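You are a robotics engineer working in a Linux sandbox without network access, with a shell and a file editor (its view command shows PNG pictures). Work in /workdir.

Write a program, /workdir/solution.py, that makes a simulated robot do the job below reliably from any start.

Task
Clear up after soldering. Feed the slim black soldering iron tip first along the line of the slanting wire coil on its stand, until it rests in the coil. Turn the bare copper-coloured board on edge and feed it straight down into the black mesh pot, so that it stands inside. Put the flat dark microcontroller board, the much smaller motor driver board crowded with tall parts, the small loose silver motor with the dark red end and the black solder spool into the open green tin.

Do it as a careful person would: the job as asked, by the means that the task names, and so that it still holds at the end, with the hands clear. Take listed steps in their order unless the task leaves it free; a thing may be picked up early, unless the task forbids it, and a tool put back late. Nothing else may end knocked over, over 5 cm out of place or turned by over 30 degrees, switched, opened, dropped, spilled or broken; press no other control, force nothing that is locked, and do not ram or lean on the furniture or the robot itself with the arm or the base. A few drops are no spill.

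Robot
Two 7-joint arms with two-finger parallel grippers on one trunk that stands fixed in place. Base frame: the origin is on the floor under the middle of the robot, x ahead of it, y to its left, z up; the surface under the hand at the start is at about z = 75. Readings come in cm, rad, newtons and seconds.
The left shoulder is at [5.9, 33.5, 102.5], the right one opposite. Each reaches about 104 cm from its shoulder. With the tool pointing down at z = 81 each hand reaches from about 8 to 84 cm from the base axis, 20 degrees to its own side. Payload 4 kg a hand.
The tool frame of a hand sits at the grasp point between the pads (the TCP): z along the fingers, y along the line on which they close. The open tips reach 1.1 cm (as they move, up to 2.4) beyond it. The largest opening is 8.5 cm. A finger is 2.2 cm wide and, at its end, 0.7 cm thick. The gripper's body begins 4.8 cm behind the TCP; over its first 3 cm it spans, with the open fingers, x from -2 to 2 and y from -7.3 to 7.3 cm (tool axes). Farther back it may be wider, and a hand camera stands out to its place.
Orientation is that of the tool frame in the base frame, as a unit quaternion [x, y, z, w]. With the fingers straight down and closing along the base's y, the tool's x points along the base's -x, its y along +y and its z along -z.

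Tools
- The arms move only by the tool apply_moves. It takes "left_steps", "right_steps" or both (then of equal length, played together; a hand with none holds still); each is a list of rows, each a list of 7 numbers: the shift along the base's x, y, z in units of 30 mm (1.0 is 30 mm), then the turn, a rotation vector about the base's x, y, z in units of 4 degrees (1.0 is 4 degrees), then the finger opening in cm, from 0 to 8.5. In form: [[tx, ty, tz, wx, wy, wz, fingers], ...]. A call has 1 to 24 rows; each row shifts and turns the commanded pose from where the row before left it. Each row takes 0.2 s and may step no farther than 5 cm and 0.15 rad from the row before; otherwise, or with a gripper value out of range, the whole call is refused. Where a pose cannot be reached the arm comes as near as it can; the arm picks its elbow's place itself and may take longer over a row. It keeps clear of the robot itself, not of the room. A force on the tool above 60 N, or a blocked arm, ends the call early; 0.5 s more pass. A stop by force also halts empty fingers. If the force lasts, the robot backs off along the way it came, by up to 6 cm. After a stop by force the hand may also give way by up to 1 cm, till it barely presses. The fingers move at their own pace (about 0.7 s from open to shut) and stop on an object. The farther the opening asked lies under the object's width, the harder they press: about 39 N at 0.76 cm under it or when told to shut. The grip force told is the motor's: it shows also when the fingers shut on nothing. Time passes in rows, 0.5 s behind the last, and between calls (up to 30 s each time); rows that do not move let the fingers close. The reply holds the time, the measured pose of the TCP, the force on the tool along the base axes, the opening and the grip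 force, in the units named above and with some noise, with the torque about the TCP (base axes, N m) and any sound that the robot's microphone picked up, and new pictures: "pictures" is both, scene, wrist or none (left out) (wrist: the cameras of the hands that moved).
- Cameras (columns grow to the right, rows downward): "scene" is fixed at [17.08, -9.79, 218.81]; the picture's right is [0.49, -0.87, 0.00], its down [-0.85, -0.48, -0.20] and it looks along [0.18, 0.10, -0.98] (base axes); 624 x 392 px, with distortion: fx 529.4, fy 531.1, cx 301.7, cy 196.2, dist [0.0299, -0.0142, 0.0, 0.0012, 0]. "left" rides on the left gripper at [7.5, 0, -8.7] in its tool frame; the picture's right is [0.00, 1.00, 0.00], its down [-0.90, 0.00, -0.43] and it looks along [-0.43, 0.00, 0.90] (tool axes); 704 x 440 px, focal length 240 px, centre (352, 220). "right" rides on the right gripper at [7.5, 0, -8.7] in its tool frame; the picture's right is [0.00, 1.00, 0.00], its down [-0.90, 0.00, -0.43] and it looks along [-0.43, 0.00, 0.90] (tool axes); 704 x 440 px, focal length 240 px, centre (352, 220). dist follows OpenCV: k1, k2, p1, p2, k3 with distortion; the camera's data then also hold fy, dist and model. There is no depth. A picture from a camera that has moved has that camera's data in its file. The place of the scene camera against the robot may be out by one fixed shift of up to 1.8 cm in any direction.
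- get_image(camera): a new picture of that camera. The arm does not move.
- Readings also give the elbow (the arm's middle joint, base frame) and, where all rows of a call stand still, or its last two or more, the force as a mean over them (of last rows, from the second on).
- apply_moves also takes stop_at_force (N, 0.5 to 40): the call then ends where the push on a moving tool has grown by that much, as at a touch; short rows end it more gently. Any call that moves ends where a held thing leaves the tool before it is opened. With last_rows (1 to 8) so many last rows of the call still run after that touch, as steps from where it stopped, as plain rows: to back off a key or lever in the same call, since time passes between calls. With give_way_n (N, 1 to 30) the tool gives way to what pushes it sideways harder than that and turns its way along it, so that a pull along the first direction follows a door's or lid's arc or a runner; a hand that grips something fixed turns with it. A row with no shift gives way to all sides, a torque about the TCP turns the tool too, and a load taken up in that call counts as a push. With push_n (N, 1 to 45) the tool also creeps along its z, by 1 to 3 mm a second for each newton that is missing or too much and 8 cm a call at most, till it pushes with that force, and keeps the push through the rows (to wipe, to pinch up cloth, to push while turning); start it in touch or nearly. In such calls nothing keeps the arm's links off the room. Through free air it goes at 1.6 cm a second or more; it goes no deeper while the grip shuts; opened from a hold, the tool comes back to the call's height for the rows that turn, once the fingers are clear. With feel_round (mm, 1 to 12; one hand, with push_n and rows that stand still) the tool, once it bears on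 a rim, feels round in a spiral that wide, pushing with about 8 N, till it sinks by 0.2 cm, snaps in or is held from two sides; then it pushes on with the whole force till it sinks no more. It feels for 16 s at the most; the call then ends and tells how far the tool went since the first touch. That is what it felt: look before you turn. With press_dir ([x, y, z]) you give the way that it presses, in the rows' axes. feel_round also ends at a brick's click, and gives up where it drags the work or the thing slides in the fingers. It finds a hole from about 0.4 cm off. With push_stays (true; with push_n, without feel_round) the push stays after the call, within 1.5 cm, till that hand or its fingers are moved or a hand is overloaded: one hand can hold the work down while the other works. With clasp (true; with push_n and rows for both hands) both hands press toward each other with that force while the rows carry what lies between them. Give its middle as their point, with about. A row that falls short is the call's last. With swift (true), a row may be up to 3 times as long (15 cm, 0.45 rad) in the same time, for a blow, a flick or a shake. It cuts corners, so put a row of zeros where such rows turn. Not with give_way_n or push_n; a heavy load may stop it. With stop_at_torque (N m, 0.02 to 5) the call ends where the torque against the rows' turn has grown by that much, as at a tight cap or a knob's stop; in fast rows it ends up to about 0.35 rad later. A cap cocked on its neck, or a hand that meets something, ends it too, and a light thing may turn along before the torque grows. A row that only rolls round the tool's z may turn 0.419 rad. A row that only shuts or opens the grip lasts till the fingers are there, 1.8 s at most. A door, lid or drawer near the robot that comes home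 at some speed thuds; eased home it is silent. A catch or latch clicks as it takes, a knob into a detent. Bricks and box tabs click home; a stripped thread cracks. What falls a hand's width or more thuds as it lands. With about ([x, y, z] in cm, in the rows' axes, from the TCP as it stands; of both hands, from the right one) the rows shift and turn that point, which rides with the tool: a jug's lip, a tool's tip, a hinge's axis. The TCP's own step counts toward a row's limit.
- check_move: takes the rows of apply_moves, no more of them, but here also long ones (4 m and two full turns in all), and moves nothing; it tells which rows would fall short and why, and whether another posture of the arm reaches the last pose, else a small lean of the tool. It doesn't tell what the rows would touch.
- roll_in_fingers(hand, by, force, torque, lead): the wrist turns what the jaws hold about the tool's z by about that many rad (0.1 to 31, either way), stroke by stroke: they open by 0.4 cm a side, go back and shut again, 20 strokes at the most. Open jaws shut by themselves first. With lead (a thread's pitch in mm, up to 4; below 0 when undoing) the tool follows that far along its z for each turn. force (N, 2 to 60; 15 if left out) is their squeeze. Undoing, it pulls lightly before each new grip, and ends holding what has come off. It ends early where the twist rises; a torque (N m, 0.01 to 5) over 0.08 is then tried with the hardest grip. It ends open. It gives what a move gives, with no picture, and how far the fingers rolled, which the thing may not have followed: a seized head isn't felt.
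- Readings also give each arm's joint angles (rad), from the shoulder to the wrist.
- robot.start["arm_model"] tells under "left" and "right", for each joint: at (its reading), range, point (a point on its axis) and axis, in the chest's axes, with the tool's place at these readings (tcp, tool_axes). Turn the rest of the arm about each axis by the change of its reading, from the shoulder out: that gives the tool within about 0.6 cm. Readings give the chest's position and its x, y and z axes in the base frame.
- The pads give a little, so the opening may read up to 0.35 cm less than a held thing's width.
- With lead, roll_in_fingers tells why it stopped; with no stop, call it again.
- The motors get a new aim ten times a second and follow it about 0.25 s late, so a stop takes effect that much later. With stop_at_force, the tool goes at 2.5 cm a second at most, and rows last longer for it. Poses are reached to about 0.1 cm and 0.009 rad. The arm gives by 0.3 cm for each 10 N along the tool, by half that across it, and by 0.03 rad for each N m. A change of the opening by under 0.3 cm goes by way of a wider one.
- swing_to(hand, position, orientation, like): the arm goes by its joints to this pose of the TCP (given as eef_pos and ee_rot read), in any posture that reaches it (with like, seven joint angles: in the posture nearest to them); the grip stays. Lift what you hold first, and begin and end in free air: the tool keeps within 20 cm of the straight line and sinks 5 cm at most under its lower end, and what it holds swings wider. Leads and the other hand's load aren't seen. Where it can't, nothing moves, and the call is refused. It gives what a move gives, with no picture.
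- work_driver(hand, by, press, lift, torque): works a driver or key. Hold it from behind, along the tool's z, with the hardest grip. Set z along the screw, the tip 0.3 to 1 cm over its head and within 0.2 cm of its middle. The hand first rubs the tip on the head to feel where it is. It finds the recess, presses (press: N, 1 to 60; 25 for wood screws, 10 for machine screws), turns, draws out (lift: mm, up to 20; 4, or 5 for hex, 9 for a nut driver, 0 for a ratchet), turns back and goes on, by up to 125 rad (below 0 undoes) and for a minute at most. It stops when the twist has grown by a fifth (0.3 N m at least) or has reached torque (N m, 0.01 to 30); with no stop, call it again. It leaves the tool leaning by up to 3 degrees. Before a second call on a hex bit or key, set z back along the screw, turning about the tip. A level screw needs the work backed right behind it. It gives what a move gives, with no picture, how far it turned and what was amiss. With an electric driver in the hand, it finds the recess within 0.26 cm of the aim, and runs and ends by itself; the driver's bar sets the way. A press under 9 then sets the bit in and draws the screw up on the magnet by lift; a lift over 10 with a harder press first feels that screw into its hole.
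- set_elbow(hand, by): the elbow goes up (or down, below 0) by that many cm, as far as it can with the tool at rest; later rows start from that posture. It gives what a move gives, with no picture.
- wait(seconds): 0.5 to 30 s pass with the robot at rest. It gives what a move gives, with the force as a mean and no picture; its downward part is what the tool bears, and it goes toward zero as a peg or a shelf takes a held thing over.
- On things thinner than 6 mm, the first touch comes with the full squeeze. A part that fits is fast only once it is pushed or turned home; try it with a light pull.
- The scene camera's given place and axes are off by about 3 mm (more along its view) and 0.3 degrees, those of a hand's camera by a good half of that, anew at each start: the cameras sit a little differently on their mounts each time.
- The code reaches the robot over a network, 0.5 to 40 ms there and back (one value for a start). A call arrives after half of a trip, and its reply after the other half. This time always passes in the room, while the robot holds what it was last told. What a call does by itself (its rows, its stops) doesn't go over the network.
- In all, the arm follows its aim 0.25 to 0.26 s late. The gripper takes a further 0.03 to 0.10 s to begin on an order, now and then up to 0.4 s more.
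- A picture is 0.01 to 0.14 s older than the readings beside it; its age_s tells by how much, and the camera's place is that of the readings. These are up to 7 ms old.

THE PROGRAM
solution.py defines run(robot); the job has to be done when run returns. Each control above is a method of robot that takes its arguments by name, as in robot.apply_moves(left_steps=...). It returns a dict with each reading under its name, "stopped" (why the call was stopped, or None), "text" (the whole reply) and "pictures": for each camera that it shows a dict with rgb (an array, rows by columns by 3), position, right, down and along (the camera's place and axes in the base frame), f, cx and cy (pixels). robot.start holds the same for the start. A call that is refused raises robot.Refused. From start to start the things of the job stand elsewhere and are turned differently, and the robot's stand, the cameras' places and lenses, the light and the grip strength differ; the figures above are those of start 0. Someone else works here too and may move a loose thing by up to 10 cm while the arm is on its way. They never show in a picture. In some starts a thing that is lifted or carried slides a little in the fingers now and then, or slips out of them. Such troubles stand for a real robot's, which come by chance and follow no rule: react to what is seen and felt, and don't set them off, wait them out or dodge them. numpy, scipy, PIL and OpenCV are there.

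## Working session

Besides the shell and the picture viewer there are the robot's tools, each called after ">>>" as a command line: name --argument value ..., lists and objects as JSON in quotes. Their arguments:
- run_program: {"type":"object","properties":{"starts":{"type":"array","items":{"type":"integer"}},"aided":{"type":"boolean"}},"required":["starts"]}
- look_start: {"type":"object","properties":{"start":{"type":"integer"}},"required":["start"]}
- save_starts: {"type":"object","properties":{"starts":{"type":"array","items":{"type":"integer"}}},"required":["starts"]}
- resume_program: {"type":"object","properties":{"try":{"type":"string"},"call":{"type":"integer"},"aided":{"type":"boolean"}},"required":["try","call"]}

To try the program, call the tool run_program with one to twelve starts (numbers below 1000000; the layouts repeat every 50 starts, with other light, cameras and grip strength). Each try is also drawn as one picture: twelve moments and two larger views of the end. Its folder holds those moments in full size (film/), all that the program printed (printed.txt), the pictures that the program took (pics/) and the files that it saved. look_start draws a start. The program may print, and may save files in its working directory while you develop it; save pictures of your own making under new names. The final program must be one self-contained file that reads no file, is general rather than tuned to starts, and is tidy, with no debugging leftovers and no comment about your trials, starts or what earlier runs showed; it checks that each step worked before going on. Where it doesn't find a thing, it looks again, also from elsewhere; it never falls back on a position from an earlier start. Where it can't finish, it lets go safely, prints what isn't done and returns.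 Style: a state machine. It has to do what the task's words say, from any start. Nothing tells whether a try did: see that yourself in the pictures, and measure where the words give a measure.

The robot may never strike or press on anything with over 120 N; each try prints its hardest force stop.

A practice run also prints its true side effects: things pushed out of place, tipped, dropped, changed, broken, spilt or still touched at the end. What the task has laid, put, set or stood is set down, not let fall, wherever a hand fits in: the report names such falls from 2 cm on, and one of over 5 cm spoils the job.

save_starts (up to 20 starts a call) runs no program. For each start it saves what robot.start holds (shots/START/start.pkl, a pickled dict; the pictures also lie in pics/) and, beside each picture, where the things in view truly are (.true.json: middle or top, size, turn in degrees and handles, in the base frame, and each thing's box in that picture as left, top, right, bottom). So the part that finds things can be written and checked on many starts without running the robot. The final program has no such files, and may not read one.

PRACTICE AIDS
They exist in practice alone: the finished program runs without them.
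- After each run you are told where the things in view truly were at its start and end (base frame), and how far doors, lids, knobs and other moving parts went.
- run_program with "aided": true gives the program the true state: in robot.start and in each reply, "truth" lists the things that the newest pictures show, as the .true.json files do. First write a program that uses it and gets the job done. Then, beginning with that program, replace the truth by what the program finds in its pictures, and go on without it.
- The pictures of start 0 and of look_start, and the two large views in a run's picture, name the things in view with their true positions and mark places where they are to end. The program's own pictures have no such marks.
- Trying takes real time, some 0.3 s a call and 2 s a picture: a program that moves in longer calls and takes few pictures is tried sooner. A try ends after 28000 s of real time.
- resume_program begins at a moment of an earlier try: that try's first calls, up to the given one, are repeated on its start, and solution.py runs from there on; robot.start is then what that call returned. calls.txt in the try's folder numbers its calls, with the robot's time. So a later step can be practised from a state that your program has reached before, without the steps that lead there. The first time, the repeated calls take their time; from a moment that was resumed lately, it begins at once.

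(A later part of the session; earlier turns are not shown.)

```bash
cd /workdir; cat src/a_head.py src/d_arm.py
```

```text
"""Clears the bench after soldering.

The iron is fed into the coil of its stand, the copper board is stood in the mesh pot, and the
controller, the driver board, the motor and the spool are set into the tin. Everything is found
with the two hand cameras. Lengths are in cm, in the base frame; angles are in degrees unless
a name says otherwise.
"""
import contextlib
import functools
import heapq
import itertools
from dataclasses import dataclass, field, replace

import cv2
import numpy as np
from scipy import ndimage
from scipy.optimize import least_squares, minimize
from scipy.sparse.csgraph import connected_components
from scipy.spatial import cKDTree
from scipy.spatial.distance import cdist
from scipy.spatial.transform import Rotation

BENCH = 75.0                                    # height of the bench top
WORK_AREA = (28.0, -68.0, 92.0, 68.0)           # x0, y0, x1, y1 of all that the hands can reach
UP = np.array([0.0, 0.0, 1.0])


# ---------------------------------------------------------------- geometry

def unit(v):
    v = np.asarray(v, float)
    return v / np.linalg.norm(v)


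def wrap(angle, period=360.0):
    return (angle + period / 2) % period - period / 2


def turn(axis, angle):
    """Rotation matrix for a turn about an axis."""
    return cv2.Rodrigues(unit(axis) * np.radians(angle))[0]


def heading(angle):
    return np.array([np.cos(np.radians(angle)), np.sin(np.radians(angle)), 0.0])


def bearing(v):
    return float(np.degrees(np.arctan2(v[1], v[0])))


def ramp(x, low, high):
    return np.minimum(np.maximum((x - low) / (high - low), 0), 1)


def cheapest_first(options, surcharge):
    """Yields (cost, option) by rising cost, and works out the dear part of a cost only where it matters.

    The options come as (cost, option), by rising cost; those with no finite cost are left out.
    """
    judged = []
    for count, (cost, option) in enumerate(options):
        while judged and judged[0][0] <= cost:
            yield heapq.heappop(judged)[::2]
        if np.isfinite(cost):
            heapq.heappush(judged, (cost + surcharge(option), count, option))
    yield from (entry[::2] for entry in sorted(judged) if np.isfinite(entry[0]))


def by_cost(options):
    return sorted((option for option in options if np.isfinite(option[0])), key=lambda option: option[0])


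@dataclass(frozen=True)
class Pose:
    p: np.ndarray
    R: np.ndarray = field(default_factory=lambda: np.eye(3))

    def __matmul__(self, other):
        return Pose(self.p + self.R @ other.p, self.R @ other.R)

    def inverse(self):
        return Pose(-self.R.T @ self.p, self.R.T)

    def apply(self, points):
        return np.asarray(points, float) @ self.R.T + self.p

    def local(self, points):
        return (np.asarray(points, float) - self.p) @ self.R

    def shifted(self, by):
        return Pose(self.p + by, self.R)

    def back(self, distance):
        """The pose drawn back along its own z."""
        return self.shifted(-distance * self.R[:, 2])

    def gap(self, other):
        """Distance and angle to another pose."""
        angle = np.arccos(min(1.0, max(-1.0, (np.sum(self.R * other.R) - 1) / 2)))
        return float(np.linalg.norm(self.p - other.p)), float(np.degrees(angle))

    def resembles(self, other, within):
        """Whether another pose is this near; five degrees count as a centimetre."""
        distance, angle = self.gap(other)
        return distance + angle / 5 < within

    @property
    def yaw(self):
        return bearing(self.R[:, 0])


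def standing(x, y, yaw, z=BENCH):
    """Pose of a thing that rests on a level surface."""
    return Pose(np.array([x, y, z], float), turn(UP, yaw))


def pointing_down(azimuth, pitch=0.0, roll=0.0):
    """Tool axes with the camera side toward `azimuth`; a positive pitch tips the fingers that way."""
    level = np.column_stack([heading(azimuth), heading(azimuth - 90), -UP])
    return level @ turn([0, 1, 0], pitch) @ turn([1, 0, 0], roll)


# ---------------------------------------------------------------- the hands

USUAL_POSTURE = [0.0, 0.3, 0.0, 1.3, 0.0, 1.5, 0.0]         # joint angles in rad: elbow up, camera ahead
SHUT = 0.08                                     # fingers that stand closer than this hold nothing


class Trouble(Exception):
    """A step went wrong and has to be taken up again."""


class NoWay(Trouble):
    """A hand can't get to where it is needed."""


class Dropped(Trouble):
    def __init__(self, match):
        super().__init__(f'the {match.model.name} left the fingers')
        self.match = match


def swing_and_azimuth(R):
    """Splits tool axes into the lean from straight down (a rotation vector) and the turn about the vertical."""
    size = np.hypot(R[0, 2], R[1, 2])
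    swing = np.array([R[1, 2], -R[0, 2], 0.0]) * np.arctan2(size, -R[2, 2]) / max(size, 1e-9)
    return swing, bearing(cv2.Rodrigues(-swing)[0] @ R[:, 0])


def perch(y):
    """A pose high over the bench, where an arm has room to change its posture."""
    return Pose(np.array([47.0, np.clip(y, -34, 34), 114.0]), pointing_down(0))


class Hand:
    """One arm with its gripper and camera."""

    def __init__(self, robot, side, readings):
        self.robot, self.side, self.readings = robot, side, readings
        self.sign = 1 if side == 'left' else -1
        self.shoulder = np.array([5.9, 33.5 * self.sign, 102.5])
        self.home = Pose(np.array([40.0, 42.0 * self.sign, 106.0]), pointing_down(0))
        self.aim = 8.5                          # the opening last asked for
        self.load = None
        self.mount = Pose(np.zeros(3))
        self.bench_colour = np.full(3, 40.0)

    @property
    def pose(self):
        return Pose(np.array(self.readings[f'{self.side}_eef_pos'], float),
                    Rotation.from_quat(self.readings[f'{self.side}_ee_rot']).as_matrix())

    @property
    def width(self):
        return float(np.clip(self.readings[f'{self.side}_grip_width'], 0, 8.5))

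    @property
    def winding(self):
        """How far the shoulder has turned round or the wrist has flipped over; from 1 on it hampers the arm."""
        q = self.readings[f'{self.side}_joint angles']
        return max(abs(q[0]), abs(q[4]) if q[5] < -0.3 else 0) / 1.9

    def body(self):
        """Points on the hand and on what it holds."""
        points = [edge_points(gripper_boxes(round(self.width, 1)), 1.2)]
        if self.load:
            points.append(self.load.pose.apply(SURFACES[self.load.model]))
        return self.pose.apply(np.vstack(points))

    def outward(self, pose):
        """From the shoulder to the wrist."""
        return pose.back(31).p - self.shoulder

    def azimuth(self, pose):
        """The camera side's azimuth, counted so that it never passes the wrist's stop."""
        arm = bearing(self.outward(pose))
        return arm + wrap(swing_and_azimuth(pose.R)[1] - arm)

    def strain(self, pose):
        """How near a pose lies to the arm's limits; infinite beyond them."""
        arm = self.outward(pose)
        span = np.linalg.norm(arm)
        twist = abs(self.azimuth(pose) - bearing(arm))
        if not 25 < span < 71.5 or twist > 150:
            return np.inf
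        dip = np.degrees(np.arccos((span ** 2 + 31.4 ** 2 - 42.1 ** 2) / (2 * span * 31.4)))
        forearm = turn([-arm[1], arm[0], 0], dip) @ arm / span
        bend = np.degrees(np.arccos(np.clip(forearm @ pose.R[:, 2], -1, 1)))
        if bend > 110:
            return np.inf
        return float(ramp(span, 65, 71.5) + ramp(twist, 90, 150) + ramp(bend, 95, 110) + ramp(bend, 20, 0))

    def between(self, a, b, step, angle, eased=False):
        """Poses from a to b, no farther apart than this step and angle."""
        swings = [swing_and_azimuth(pose.R)[0] for pose in (a, b)]
        first, last = self.azimuth(a), self.azimuth(b)
        total = np.degrees(np.linalg.norm(swings[1] - swings[0])) + abs(last - first)
        count = max(np.linalg.norm(b.p - a.p) / step, total / angle, 1e-3)
        shares = np.linspace(0, 1, int(np.ceil(count * (1.5 if eased else 1))) + 1)[1:]
        if eased:
            shares = shares ** 2 * (3 - 2 * shares)
        return [Pose(a.p + (b.p - a.p) * t, cv2.Rodrigues(swings[0] * (1 - t) + swings[1] * t)[0]
                     @ pointing_down(first + (last - first) * t)) for t in shares]

    def rows(self, poses):
        chain = [self.pose, *poses]
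        return [[*map(float, (b.p - a.p) / 3), *map(float, np.degrees(Rotation.from_matrix(b.R @ a.R.T).as_rotvec()) / 4),
                 float(self.aim)] for a, b in zip(chain, chain[1:])]

    def can_follow(self, waypoints):
        """Asks the robot whether the arm gets through these poses."""
        try:
            reply = self.robot.check_move(**{f'{self.side}_steps': self.rows(self.path(waypoints, 40, 50)[:24])})
        except self.robot.Refused:
            return False
        return not reply.get(f'{self.side} hand would fall short')

    def send(self, rows, **options):
        """One call of the robot; tells why it was stopped, if it was."""
        self.readings.update(self.robot.apply_moves(**{f'{self.side}_steps': rows}, **options))
        return self.readings['stopped'] or ''

    def play(self, rows, guard=None):
        """Plays rows; tells whether the guard force ended them."""
        for first in range(0, len(rows), 24):
            stopped = self.send(rows[first:first + 24], **({'stop_at_force': guard} if guard else {}))
            emptied = 'held thing left' in stopped
            if self.load and (emptied or self.width < max(self.load.width - 0.55, SHUT)):
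                raise self.fate_of_load()
            if emptied:
                break
            if stopped and guard:
                return True
            if stopped:
                raise Trouble(f'the {self.side} arm was stopped')
        return False

    def fate_of_load(self):
        """Shuts the fingers to feel whether a load that has slipped is still between them."""
        load, self.aim = self.load, 0.0
        self.send(self.rows([self.pose] * 3))
        if self.width < SHUT:
            self.load = None
            return Dropped(Match(load.model, self.pose @ load.pose, 0.0))
        self.load = replace(load, width=self.width)
        return Trouble(f'the {load.model.name} has turned in the fingers')

    def path(self, waypoints, step, angle, eased=False):
        chain = [self.pose, *waypoints]
        return [pose for a, b in zip(chain, chain[1:]) for pose in self.between(a, b, step, angle, eased)]

    def move(self, *waypoints):
        """Goes through free air."""
        step, angle = (3.0, 7.0) if self.load else (4.5, 8.0)
        self.play(self.rows(self.path(waypoints, step, angle, eased=True)))
        distance, angle = self.pose.gap(waypoints[-1])
        if distance > 1.2 or angle > 5:
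            raise Trouble(f'the {self.side} arm fell short')

    def swing(self, goal):
        """Goes by the joints into the arm's usual posture, if the robot finds a way there."""
        with contextlib.suppress(self.robot.Refused):
            self.readings.update(self.robot.swing_to(hand=self.side, position=goal.p.tolist(), like=USUAL_POSTURE,
                                                     orientation=Rotation.from_matrix(goal.R).as_quat().tolist()))

    def untwist(self, height):
        """Goes to this height while the last joint turns to the middle of its range."""
        here, twist = self.pose, np.degrees(self.readings[f'{self.side}_joint angles'][6]) * self.sign
        self.play(self.rows([Pose(here.p + (height - here.p[2]) * t * UP, here.R @ turn(UP, -twist * t))
                             for t in np.linspace(0, 1, 25)[1:]]))

    def settle(self, goal, tolerance=0.08):
        """Takes out the small error that a move leaves."""
        for _ in range(3):
            distance, angle = self.pose.gap(goal)
            if distance > tolerance or angle > 5 * tolerance:
                self.play(self.rows([*self.between(self.pose, goal, 1.0, 3.0), goal]))

    def glide(self, *waypoints, step=1.2):
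        """Goes gently, close by other things."""
        self.play(self.rows(self.path(waypoints, step, 4.0, eased=True)))

    def creep(self, *waypoints, step, guard):
        """Goes slowly and stops at a touch; tells whether it did."""
        return self.play(self.rows([*self.path(waypoints, step, 2.0), waypoints[-1]]), guard)

    def fingers(self, opening):
        self.aim = float(np.clip(opening, 0, 8.5))
        self.play(self.rows([self.pose] * 3))

    def let_go(self, spare):
        self.load = None
        self.fingers(self.width + spare)

    def look(self):
        picture = self.robot.get_image(camera=self.side)['pictures'][self.side]
        return View(picture, self.mount, self.bench_colour, self.width, self.load)
```

```bash
cd /workdir; cat src/b_models.py src/b2_shapes.py
```

```text
# ---------------------------------------------------------------- what the things look like

@dataclass(frozen=True)
class Mark:
    """Points, at one height in a thing's own frame, where a cue is expected (or ruled out)."""
    cue: str
    z: float
    points: np.ndarray
    weight: float = 1.0
    normals: np.ndarray = None                  # directions across an edge, in rad
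    absent: bool = False


def segment(a, b, spacing=0.12):
    count = max(2, int(np.linalg.norm(np.subtract(b, a)) / spacing))
    return np.linspace(a, b, count)


def edges(z, lines, weight=1.0, absent=False):
    parts = [segment(a, b) for a, b in lines]
    normals = [np.full(len(p), np.arctan2(*(p[-1] - p[0])[::-1]) + np.pi / 2) for p in parts]
    return Mark('edge', z, np.vstack(parts), weight, np.concatenate(normals), absent)


def outline(x, y, corner=0.0):
    """The sides of a rectangle with these half sizes."""
    a, b = x - corner, y - corner
    return [((-a, y), (a, y)), ((-a, -y), (a, -y)), ((x, -b), (x, b)), ((-x, -b), (-x, b))]


def circle(radius, spacing=0.12):
    angles = np.linspace(0, 2 * np.pi, max(6, int(2 * np.pi * radius / spacing)), endpoint=False)
    return radius * np.column_stack([np.cos(angles), np.sin(angles)])


def rings(z, radii, weight=1.0):
    points = np.vstack([circle(r) for r in radii])
    return Mark('edge', z, points, weight, np.arctan2(points[:, 1], points[:, 0]))


def patch(cue, z, boxes, weight=1.0, absent=False):
    """A cue that fills boxes given as (x0, x1, y0, y1)."""
    points = []
    for x0, x1, y0, y1 in boxes:
        spacing = max(0.12, np.sqrt((x1 - x0) * (y1 - y0) / 600))
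        xs, ys = (np.linspace(a, b, max(1, round((b - a) / spacing)) + 1) for a, b in ((x0, x1), (y0, y1)))
        points += itertools.product(xs, ys)
    return Mark(cue, z, np.array(points), weight, absent=absent)


def stroke(cue, z, lines, weight=1.0, absent=False):
    return Mark(cue, z, np.vstack([segment(a, b) for a, b in lines]), weight, absent=absent)


def border(cue, z, x, y, weight=1.0, absent=False):
    return stroke(cue, z, outline(x, y), weight, absent)


def hoop(cue, z, radii, weight=1.0, absent=False):
    return Mark(cue, z, np.vstack([circle(r) for r in radii]), weight, absent=absent)


@dataclass(frozen=True, eq=False)
class Model:
    """A thing in one of its resting positions; its frame is under its middle, on the surface."""
    name: str
    size: tuple
    marks: tuple
    period: float                               # turn after which it looks the same; 0 if round
    sure: float                                 # score from which a match counts
    round: bool = False
    tumbled: bool = False                       # whether it only comes to lie like this by a fall

    @property
    def radius(self):
        return max(np.linalg.norm(m.points, axis=1).max() for m in self.marks)


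COIL_SLANT = 55.0
COIL_AXIS = np.array([np.cos(np.radians(COIL_SLANT)), 0.0, np.sin(np.radians(COIL_SLANT))])
COIL_SEAT = np.array([-1.89, 0.0, 1.2])         # where the tip comes to rest, in the stand's frame
COIL_LENGTH = 5.7
COIL_MOUTH = COIL_SEAT + COIL_LENGTH * COIL_AXIS


def coil_slice(z, half):
    x = COIL_SEAT[0] + (z - COIL_SEAT[2]) / np.tan(np.radians(COIL_SLANT))
    return patch('brass', z, [(x - half, x + half, -half, half)], 0.6)


def blade_edges(z, side):
    """The leading or trailing edges of the drone's propeller, which reaches out over the bench."""
    widths = ((1.8, 0.5), (4.0, 0.9), (5.8, 1.15), (7.5, 1.05), (9.4, 0.72), (11.0, 0.25))
    return edges(z, [((end * a[0], end * side * a[1]), (end * b[0], end * side * b[1]))
                     for end in (1, -1) for a, b in zip(widths, widths[1:])])


MODELS = [
    Model('tin', (17.0, 13.0, 5.0), (
        edges(5.0, outline(8.4, 6.4, 0.8)),
        patch('green', 3.5, [(-8, 8, -6, 6)]),
        border('green', 5.0, 8.0, 6.0),
        border('green', 5.0, 9.1, 7.1, absent=True)), 180, 0.55),
    Model('board', (5.0, 6.6, 0.16), (
        edges(0.16, outline(2.5, 3.3)),
        patch('copper', 0.16, [(-2.3, 2.3, -3.1, 3.1)]),
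        border('copper', 0.16, 2.3, 3.1),
        border('copper', 0.16, 2.9, 3.7, 2, absent=True)), 180, 0.6),
    Model('pot', (8.0, 8.0, 9.8), (
        rings(9.8, (3.72, 4.0), 3),
        rings(0.3, (3.75, 3.95)),
        hoop('coloured', 9.8, (3.86,), 2, absent=True)), 0, 0.33, round=True),
    Model('stand', (6.0, 3.0, 6.4), (
        edges(0.3, outline(3.0, 1.5)),
        coil_slice(2.05, 0.4), coil_slice(3.5, 0.5), coil_slice(5.0, 0.6),
        border('brass', 3.5, 3.4, 2.2, 2, absent=True)), 360, 0.55),
    Model('iron', (12.5, 1.3, 1.3), (
        edges(0.65, [((-5.8, 0.6), (-0.5, 0.66)), ((0.8, 0.52), (3.3, 0.52))], 0.7),
        edges(0.65, [((-5.8, -0.6), (-0.5, -0.66)), ((0.8, -0.52), (3.3, -0.52))], 0.7),
        edges(0.65, [((3.8, y), (6.0, y / 3)) for y in (-0.2, 0.2)]),
        edges(0.65, [((3.55, -0.5), (3.55, 0.5))], 0.5),
        edges(0.65, [((-6.25, -0.3), (-6.25, 0.3))], 0.3),
        stroke('white', 0.65, [((3.7, 0), (6.0, 0))], 0.7),
        stroke('dark', 0.65, [((-1.0, y), (3.3, y)) for y in (-0.36, 0.36)], 0.7),
        edges(0.65, [((4.0, y), (6.0, y)) for y in (-0.65, 0.65)], absent=True),
        edges(0.65, [((6.6, y), (7.6, y)) for y in (-0.2, 0.2)], absent=True),
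        edges(0.65, [((-7.6, y), (-6.7, y)) for y in (-0.6, -0.2, 0.2, 0.6)], absent=True),
        edges(0.65, [((-6.0, y), (6.0, y)) for y in (-1.4, 1.4)], absent=True),
        stroke('white', 0.65, [((6.6, 0), (7.6, 0))], absent=True),
        stroke('busy', 0.65, [((4.2, y), (6.0, y)) for y in (-0.65, 0.65)], 2, absent=True),
        stroke('coloured', 0.65, [((-6.0, 0), (6.0, 0))], 2, absent=True)), 360, 0.4),
    Model('controller', (5.6, 6.9, 1.4), (
        edges(0.3, outline(2.8, 3.45)),
        patch('blue', 0.3, [(-2.5, 2.5, -3.3, 2.9)]),
        border('blue', 0.3, 3.3, 3.95, 2, absent=True),
        patch('brass', 1.05, [(-2.7, -2.55, -1.1, 3.1)], 0.4),
        patch('brass', 1.05, [(2.55, 2.7, -1.1, 3.1)], 0.4),
        patch('white', 0.65, [(-1.25, -0.45, -1.55, -1.25), (-0.2, 1.0, -2.15, -1.85),
                             (-1.5, -1.0, -3.3, -2.8)], 0.4)), 360, 0.36),
    Model('driver', (4.4, 2.4, 2.7), (
        patch('busy', 1.5, [(-1.6, 1.7, -0.8, 0.8)]),
        stroke('brass', 1.5, [((-1.85, 0.6), (-1.25, 0.0))]),
        stroke('brass', 2.05, [((-1.3, 0.0), (0.1, 0.85))]),
        stroke('brass', 2.4, [((0.7, 0.5), (1.1, 0.25)), ((1.2, -0.7), (1.4, -0.9))], 0.7),
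        stroke('white', 2.4, [((-0.3, -0.55), (1.4, 0.0)), ((0.3, 0.2), (0.55, -0.25))]),
        stroke('white', 1.5, [((1.6, -0.1), (2.0, -0.1))], 0.5),
        patch('red', 0.65, [(-0.9, -0.3, 0.25, 0.6)], 0.4),
        patch('blue', 0.3, [(-1.1, 0.0, -1.1, -0.75), (0.0, 1.5, 0.9, 1.15)], 0.3),
        edges(0.3, [((-1.2, y), (1.5, y)) for y in (-1.2, 1.2)], 0.8),
        border('busy', 1.5, 2.9, 1.9, 2, absent=True),
        border('copper', 1.5, 2.9, 1.9, 3, absent=True),
        stroke('white', 2.05, [((-1.3, 0.0), (0.0, 0.8))], absent=True),
        stroke('brass', 2.4, [((-0.1, -0.5), (0.9, -0.2))], absent=True)), 360, 0.47),
    Model('motor', (2.4, 2.8, 2.4), (
        edges(1.5, [((x, -1.3), (x, 1.3)) for x in (-1.22, 1.22)]),
        edges(1.5, [((x, 1.7), (x, 2.2)) for x in (-0.13, 0.13)], 0.12),
        patch('white', 2.05, [(-0.6, 0.6, -0.9, 1.25)], 0.8),
        patch('red', 2.05, [(-1.1, 1.1, -1.45, -1.1)]),
        edges(2.05, [((-0.9, y), (0.9, y)) for y in (-0.3, 0.2, 0.7)], absent=True),
        patch('coloured', 2.05, [(-0.8, 0.8, -0.6, 1.1)], 1.5, absent=True),
        patch('white', 1.5, [(-1.9, -1.6, -1.5, 1.5), (1.6, 1.9, -1.5, 1.5), (-1.2, 1.2, -2.0, -1.5)], 2, absent=True),
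        patch('red', 2.05, [(-2.4, -1.7, -1.6, -0.9), (1.7, 2.4, -1.6, -0.9), (-1.0, 1.0, -2.8, -2.1), (-0.8, 0.8, -0.5, 1.1)],
              3, absent=True)), 360, 0.41),
    Model('spool', (4.4, 4.4, 3.4), (
        rings(2.05, (2.17,)),
        rings(2.05, (1.62,)),
        hoop('brass', 2.05, (0.12, 0.3), 0.7),
        hoop('dark', 2.05, (1.2, 1.9), 1.5),
        hoop('brass', 2.05, (1.2, 1.9), 2, absent=True)), 0, 0.55, round=True),
    Model('propeller', (22.8, 2.4, 24.3), (
        blade_edges(22.0, -1),
        blade_edges(22.6, 1),
        hoop('brass', 20.0, (0.9, 1.2), 0.7),
        stroke('coloured', 22.6, [((3 * x, 0), (9 * x, 0)) for x in (1, -1)], absent=True),
        stroke('busy', 22.6, [((6 * x, 0), (9 * x, 0)) for x in (1, -1)], absent=True)), 180, 0.35),
    Model('controller', (5.6, 6.9, 1.4), (      # on its back
        edges(1.2, outline(2.8, 3.45)),
        patch('blue', 1.2, [(-2.5, 2.5, -3.2, 3.2)]),
        patch('busy', 1.2, [(-1.8, 1.8, -1.8, 1.8)], 2, absent=True),
        border('blue', 1.2, 3.3, 3.95, 2, absent=True)), 180, 0.45, tumbled=True),
    Model('driver', (4.4, 4.4, 2.4), (          # on its side
        hoop('busy', 1.5, (0.4, 0.8, 1.2), 2),
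        hoop('brass', 1.5, (0.4, 0.8, 1.2, 1.6), 0.3),
        hoop('white', 1.5, (0.4, 0.8, 1.2, 1.6), 0.3),
        hoop('busy', 1.5, (2.5, 3.0), 6, absent=True)), 0, 0.4, round=True, tumbled=True),
    Model('motor', (2.4, 2.4, 2.8), (           # on its end
        rings(2.7, (1.15,)),
        hoop('white', 2.7, (0.4, 0.8)),
        hoop('busy', 2.7, (0.6,), absent=True),
        hoop('white', 2.7, (1.7, 2.0), 3, absent=True)), 0, 0.58, round=True, tumbled=True),
    Model('spool', (4.6, 4.6, 3.4), (           # on its head
        rings(2.3, (2.1,), 2),
        rings(2.3, (0.55,)),
        hoop('busy', 2.3, (1.1, 1.5), 3, absent=True),
        hoop('coloured', 2.3, (1.1, 1.5), 3, absent=True)), 0, 0.38, round=True, tumbled=True),
]


# Marks for things that don't lie level. The coil's are in the frame of the iron that rests in it.
COIL_MARKS = (patch('brass', 0.6, [(0.7, 3.3, -0.65, 0.65)]),
              stroke('brass', 0.6, [((0.5, y), (3.5, y)) for y in (-1.1, 1.1)], 2, absent=True),
              stroke('brass', 0.6, [((0.0, -0.6), (0.0, 0.6))], 2, absent=True))
HANDLE_MARKS = (edges(0.6, [((-5.6, 0.62), (-0.2, 0.64))]),
                edges(0.6, [((-5.6, -0.62), (-0.2, -0.64))]),
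                edges(0.6, [((-6.25, -0.3), (-6.25, 0.3))], 0.3),
                edges(0.6, [((-5.6, y), (-0.2, y)) for y in (-1.4, 1.4)], absent=True))
SHADED_BOARD_MARKS = (patch('coloured', 0.08, [(-2.3, 2.3, -3.1, 3.1)]),
                      border('coloured', 0.08, 2.2, 3.0),
                      border('coloured', 0.08, 3.0, 4.1, 2, absent=True))

# ---------------------------------------------------------------- shapes and grasps

CAMERA = Pose(np.array([7.5, 0.0, -8.7]), turn([0, 1, 0], -25.5) @ turn(UP, 90))     # in its tool frame
TIN_FLOOR = POT_FLOOR = BENCH + 0.4
POT_RIM, POT_RADIUS = BENCH + 9.8, 3.72
SHOULDER = np.array([3.5, 0.0, 0.6])            # where the iron's handle ends, in its frame


def tip_reach(opening):
    """How far the finger tips stand out beyond the TCP."""
    return np.sqrt(5.75 ** 2 - (opening / 2 - 0.55) ** 2) - 3.3


@functools.lru_cache(maxsize=256)
def gripper_boxes(opening):
    """Boxes (x0, y0, z0, x1, y1, z1) round the hand, in the tool frame and mirrored in y."""
    pad, tip = opening / 2, tip_reach(opening)
    levels = np.linspace(tip - 4.8, -6.5, 4)
    widths = np.linspace(pad + 3.1, 6.3 + 0.12 * opening, 4)
    return np.array([
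        (-1.1, pad, tip - 0.7, 1.1, pad + 0.7, tip),
        (-1.1, pad, tip - 3.0, 1.1, pad + 1.3, tip - 0.7),
        (-1.1, pad, tip - 3.7, 1.1, pad + 1.9, tip - 3.0),
        (-1.8, pad, tip - 4.2, 1.8, pad + 2.3, tip - 3.7),
        (-1.9, pad, tip - 4.8, 1.9, pad + 2.7, tip - 4.2),
        *((-2.0, pad * (1 - k / 3), levels[k], 2.0, widths[k], levels[k - 1]) for k in range(1, 4)),
        (-2.0, 0.0, -9.0, 2.0, widths[-1], -6.5),
        (-3.8, 0.0, -14.0, 3.8, 3.8, -7.8),
        (3.8, 0.0, -11.4, 9.8, 1.9, -8.2),
        (-5.6, 0.0, -11.6, -3.8, 1.8, -8.2),
        (3.5, 0.0, -16.5, 8.0, 4.5, -14.0),
        (-4.7, 0.0, -37.0, 4.7, 4.7, -14.0)])


def corners(box):
    return np.array(list(itertools.product(*np.reshape(box, (2, 3)).T)))


def bounds(model):
    x, y, z = model.size
    return np.array([-x / 2, -y / 2, 0, x / 2, y / 2, z])


def box_distance(points, boxes):
    """Distance of each point from the nearest of the boxes."""
    squares = 0
    for axis, values in enumerate(np.ascontiguousarray(points.T)):
        squares = squares + np.maximum(np.maximum(boxes[:, [axis]] - values, values - boxes[:, [axis + 3]]), 0) ** 2
    return np.sqrt(squares.min(axis=0))


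def edge_points(boxes, spacing):
    """Points on the edges of some of the hand's boxes, on both sides."""
    points = np.vstack([segment(a, b, spacing) for box in boxes
                        for a, b in itertools.combinations(corners(box), 2) if np.sum(a != b) == 1])
    return np.vstack([points, points * (1, -1, 1)])


def finger_points(opening):
    """Points on the fingers and the front of the gripper, in the tool frame."""
    return edge_points(gripper_boxes(opening)[:9], 0.4)


def surface(model):
    """Points on a thing's walls and top, in its own frame."""
    x, y, z = np.array(model.size) * (0.5, 0.5, 1)
    if model.name == 'stand':
        across = np.array([np.cross([0, 1, 0], COIL_AXIS), [0, 1, 0]])
        coil = [COIL_SEAT + s * COIL_AXIS + circle(0.85, 0.6) @ across for s in np.linspace(-0.5, COIL_LENGTH, 10)]
        plate = np.vstack([segment((*a, 0.3), (*b, 0.3), 0.5) for a, b in outline(x, y)])
        return np.vstack([plate, *coil])
    if model.name == 'propeller':
        hub = [np.column_stack([circle(1.6, 0.5), np.full(20, h)]) for h in np.arange(15.5, z)]
        return np.vstack([*hub, *(segment((-x, side * y / 2, 22.3), (x, side * y / 2, 22.3), 0.5) for side in (1, -1))])
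    loops = []
    scales = {'tin': (1, 0.965), 'pot': (1,)}.get(model.name, (1, 0.6, 0.2))
    for scale in scales:
        loop = circle(x, 0.5) if model.round else np.vstack([segment(a, b, 0.45) for a, b in outline(x, y)])
        heights = np.arange(z, 0, -0.9) if scale > 0.9 else [z]
        loops += [np.column_stack([loop * scale, np.full(len(loop), h)]) for h in heights]
    return np.vstack(loops)


@dataclass(frozen=True)
class Grasp:
    tool: Pose                                  # in the thing's frame
    width: float
    opening: float
    cost: float
    slack: float = 0.5                          # by how much the width may turn out otherwise
    press: float = 0.0                          # how far the hand goes on once the fingers touch the bench
    makeshift: bool = False                     # whether it only serves to move the thing to a handier place


def grasps(azimuths, width, point, lowest, pitches, rolls=(0,), spare=(1.8, 0.9), cost=0.0, slack=0.5):
    """Grasps round a point of a thing that leave the fingers `lowest` above the surface."""
    for azimuth, pitch, roll, extra in itertools.product(azimuths, pitches, rolls, spare):
        R = pointing_down(azimuth, pitch, roll)
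        depth = (point[2] - lowest - 1.1 * abs(R[2, 0]) - (width / 2 + extra / 2 + 0.3) * abs(R[2, 1])) / -R[2, 2]
        tool = Pose(np.array(point) + R[:, 2] * (depth - tip_reach(width)), R)
        lean = abs(pitch - pitches[0]) + max(-pitch - 12, 0) + 1.5 * abs(roll)
        yield Grasp(tool, width, min(width + extra, 8.5), cost + lean / 25 + 0.6 * (spare[0] - extra), slack)


def edge_grasps(azimuths, width, offsets=(0,), pitches=(-20, 20)):
    """Grasps of the thin board: the hand leans and bears on the bench, so that a corner of each pad bites its edge."""
    for azimuth, offset, pitch in itertools.product(azimuths, offsets, pitches):
        R = pointing_down(azimuth, pitch)
        corner = np.array([-1.1 * np.sign(pitch), 0, tip_reach(width + 0.7)])
        yield Grasp(Pose(offset * heading(azimuth) - R @ corner, R), width, width + 0.7, abs(offset) + abs(pitch) / 10 - 2, press=0.2)


def makeshifts(options):
    return (replace(grasp, cost=grasp.cost + 1.5, makeshift=True) for grasp in options)


@functools.cache
def grasps_of(model):
    leans, all_round = (0, 12, -12, 24, -24, 34, -34), range(0, 360, 15)
    if model.tumbled and model.round:
        width, spare, slack = {'driver': (3.2, 3.0, 1.5), 'motor': (2.4, 1.8, 0.5), 'spool': (4.4, 2.4, 1.0)}[model.name]
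        return [*grasps(all_round, width, (0, 0, 1.2), 0.25, leans, spare=(spare, spare - 0.9), slack=slack)]
    return [*itertools.chain(*{
        # The iron is taken ahead of its switch.
        'iron': [grasps((0,), 1.2, (-0.9, 0, 0.6), 0.08, (10, 0, 18), spare=(1.6, 0.8)),
                 *(makeshifts(grasps((0, 180), 1.2, (x, 0, 0.6), 0.08, leans, (0, 15, -15, 30, -30), (1.6, 0.8), cost))
                   for x, cost in ((-0.9, 0.0), (1.8, 1.0)))],
        'board': [edge_grasps((90, 270), 5.0),
                  *(makeshifts(edge_grasps(azimuths, width, (0, offset, -offset), (-20, 20, -35, 35)))
                    for azimuths, width, offset in (((90, 270), 5.0, 2.2), ((0, 180), 6.6, 1.5)))],
        'controller': [grasps((90, 270), 5.6, (0, 0.3, 0.7), 0.12, leans),
                       grasps((0, 180), 6.9, (0, 0, 0.7), 0.12, leans, spare=(1.4, 0.9), cost=2.0)],
        # From the side it is taken off its middle, where a pad would be caught between two of its stiff wires.
        'driver': [grasps((90, 270), 4.3, (0, 0, 1.3), 0.25, leans),
                   *(grasps((0, 180), 2.3, (x, 0, 1.3), 0.25, leans, (0, 10, -10), cost=0.4) for x in (0.75, -0.75))],
        'motor': [grasps((90, 270), 2.4, (0, 0, 1.2), 0.2, leans),
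                  grasps((90, 270), 2.4, (0, 0, 1.2), 0.2, leans, (10, -10, 20, -20), cost=2.0)],
        'spool': [grasps(all_round, 4.4, (0, 0, 1.2), 0.25, leans)]}[model.name])]


@dataclass(frozen=True)
class Load:
    """A thing in a hand."""
    model: Model
    pose: Pose                                  # in the tool frame
    width: float


class Obstacles:
    """Points that the hand has to keep away from, each with a margin of its own."""

    def __init__(self, things, clutter, *more):
        points = [match.pose.apply(SURFACES[match.model]) for match in things]
        self.points = np.vstack([*points, *more, clutter])
        self.margins = np.zeros(len(self.points))
        self.margins[len(self.points) - len(clutter):] = np.where(clutter[:, 2] > BENCH + 12, 2.0, 0.0)

    def room(self, tool, opening, load=None):
        """Free room round the hand and what it holds, up to 3 cm."""
        q = tool.local(self.points)
        near = (abs(q[:, 0] - 1) < 14) & (abs(q[:, 1]) < 11) & (abs(q[:, 2] + 15) < 27)
        q, margins = q[near], self.margins[near]
        distance = box_distance(np.column_stack([q[:, 0], abs(q[:, 1]), q[:, 2]]), gripper_boxes(round(opening, 1)))
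        if load:
            distance = np.minimum(distance, solid_distance(load.model, load.pose.local(q)))
        return float(np.min(distance - margins, initial=3.0))

    def gaps(self, frame, grid, levels):
        """For each level and each cell of a grid in this frame, the distance to all that comes up so far."""
        q = frame.local(self.points)
        cells = np.round((q[:, 1::-1] - grid.origin[::-1]) * grid.per_cm).astype(int)
        inside = np.all((cells >= 0) & (cells < grid.shape), axis=1) & (q[:, 2] < levels[-1] + 4)
        tops = np.full(grid.shape, -9.0, np.float32)
        np.maximum.at(tops, tuple(cells[inside].T), q[inside, 2])
        tops = cv2.morphologyEx(tops, cv2.MORPH_CLOSE, np.ones((int(1.5 * grid.per_cm) | 1,) * 2, np.uint8))
        return np.array([cv2.distanceTransform(np.uint8(tops < z), cv2.DIST_L2, 5) for z in levels]) / grid.per_cm


def solid_distance(model, points):
    """Distance from a thing of points given in its frame."""
    if model.round:
        points = np.column_stack([np.hypot(*points[:, :2].T), np.zeros(len(points)), points[:, 2]])
    return box_distance(points, bounds(model)[None])


def lowest_point(tool, opening, load=None):
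    boxes = gripper_boxes(round(opening, 1))
    up = tool.R[2] * (1, -np.sign(tool.R[2, 1]), 1)
    low = tool.p[2] + np.minimum(boxes[:, :3] * up, boxes[:, 3:] * up).sum(axis=1).min()
    return min(low, (tool @ load.pose).apply(corners(bounds(load.model)))[:, 2].min()) if load else low


SURFACES = {model: surface(model) for model in MODELS}
```

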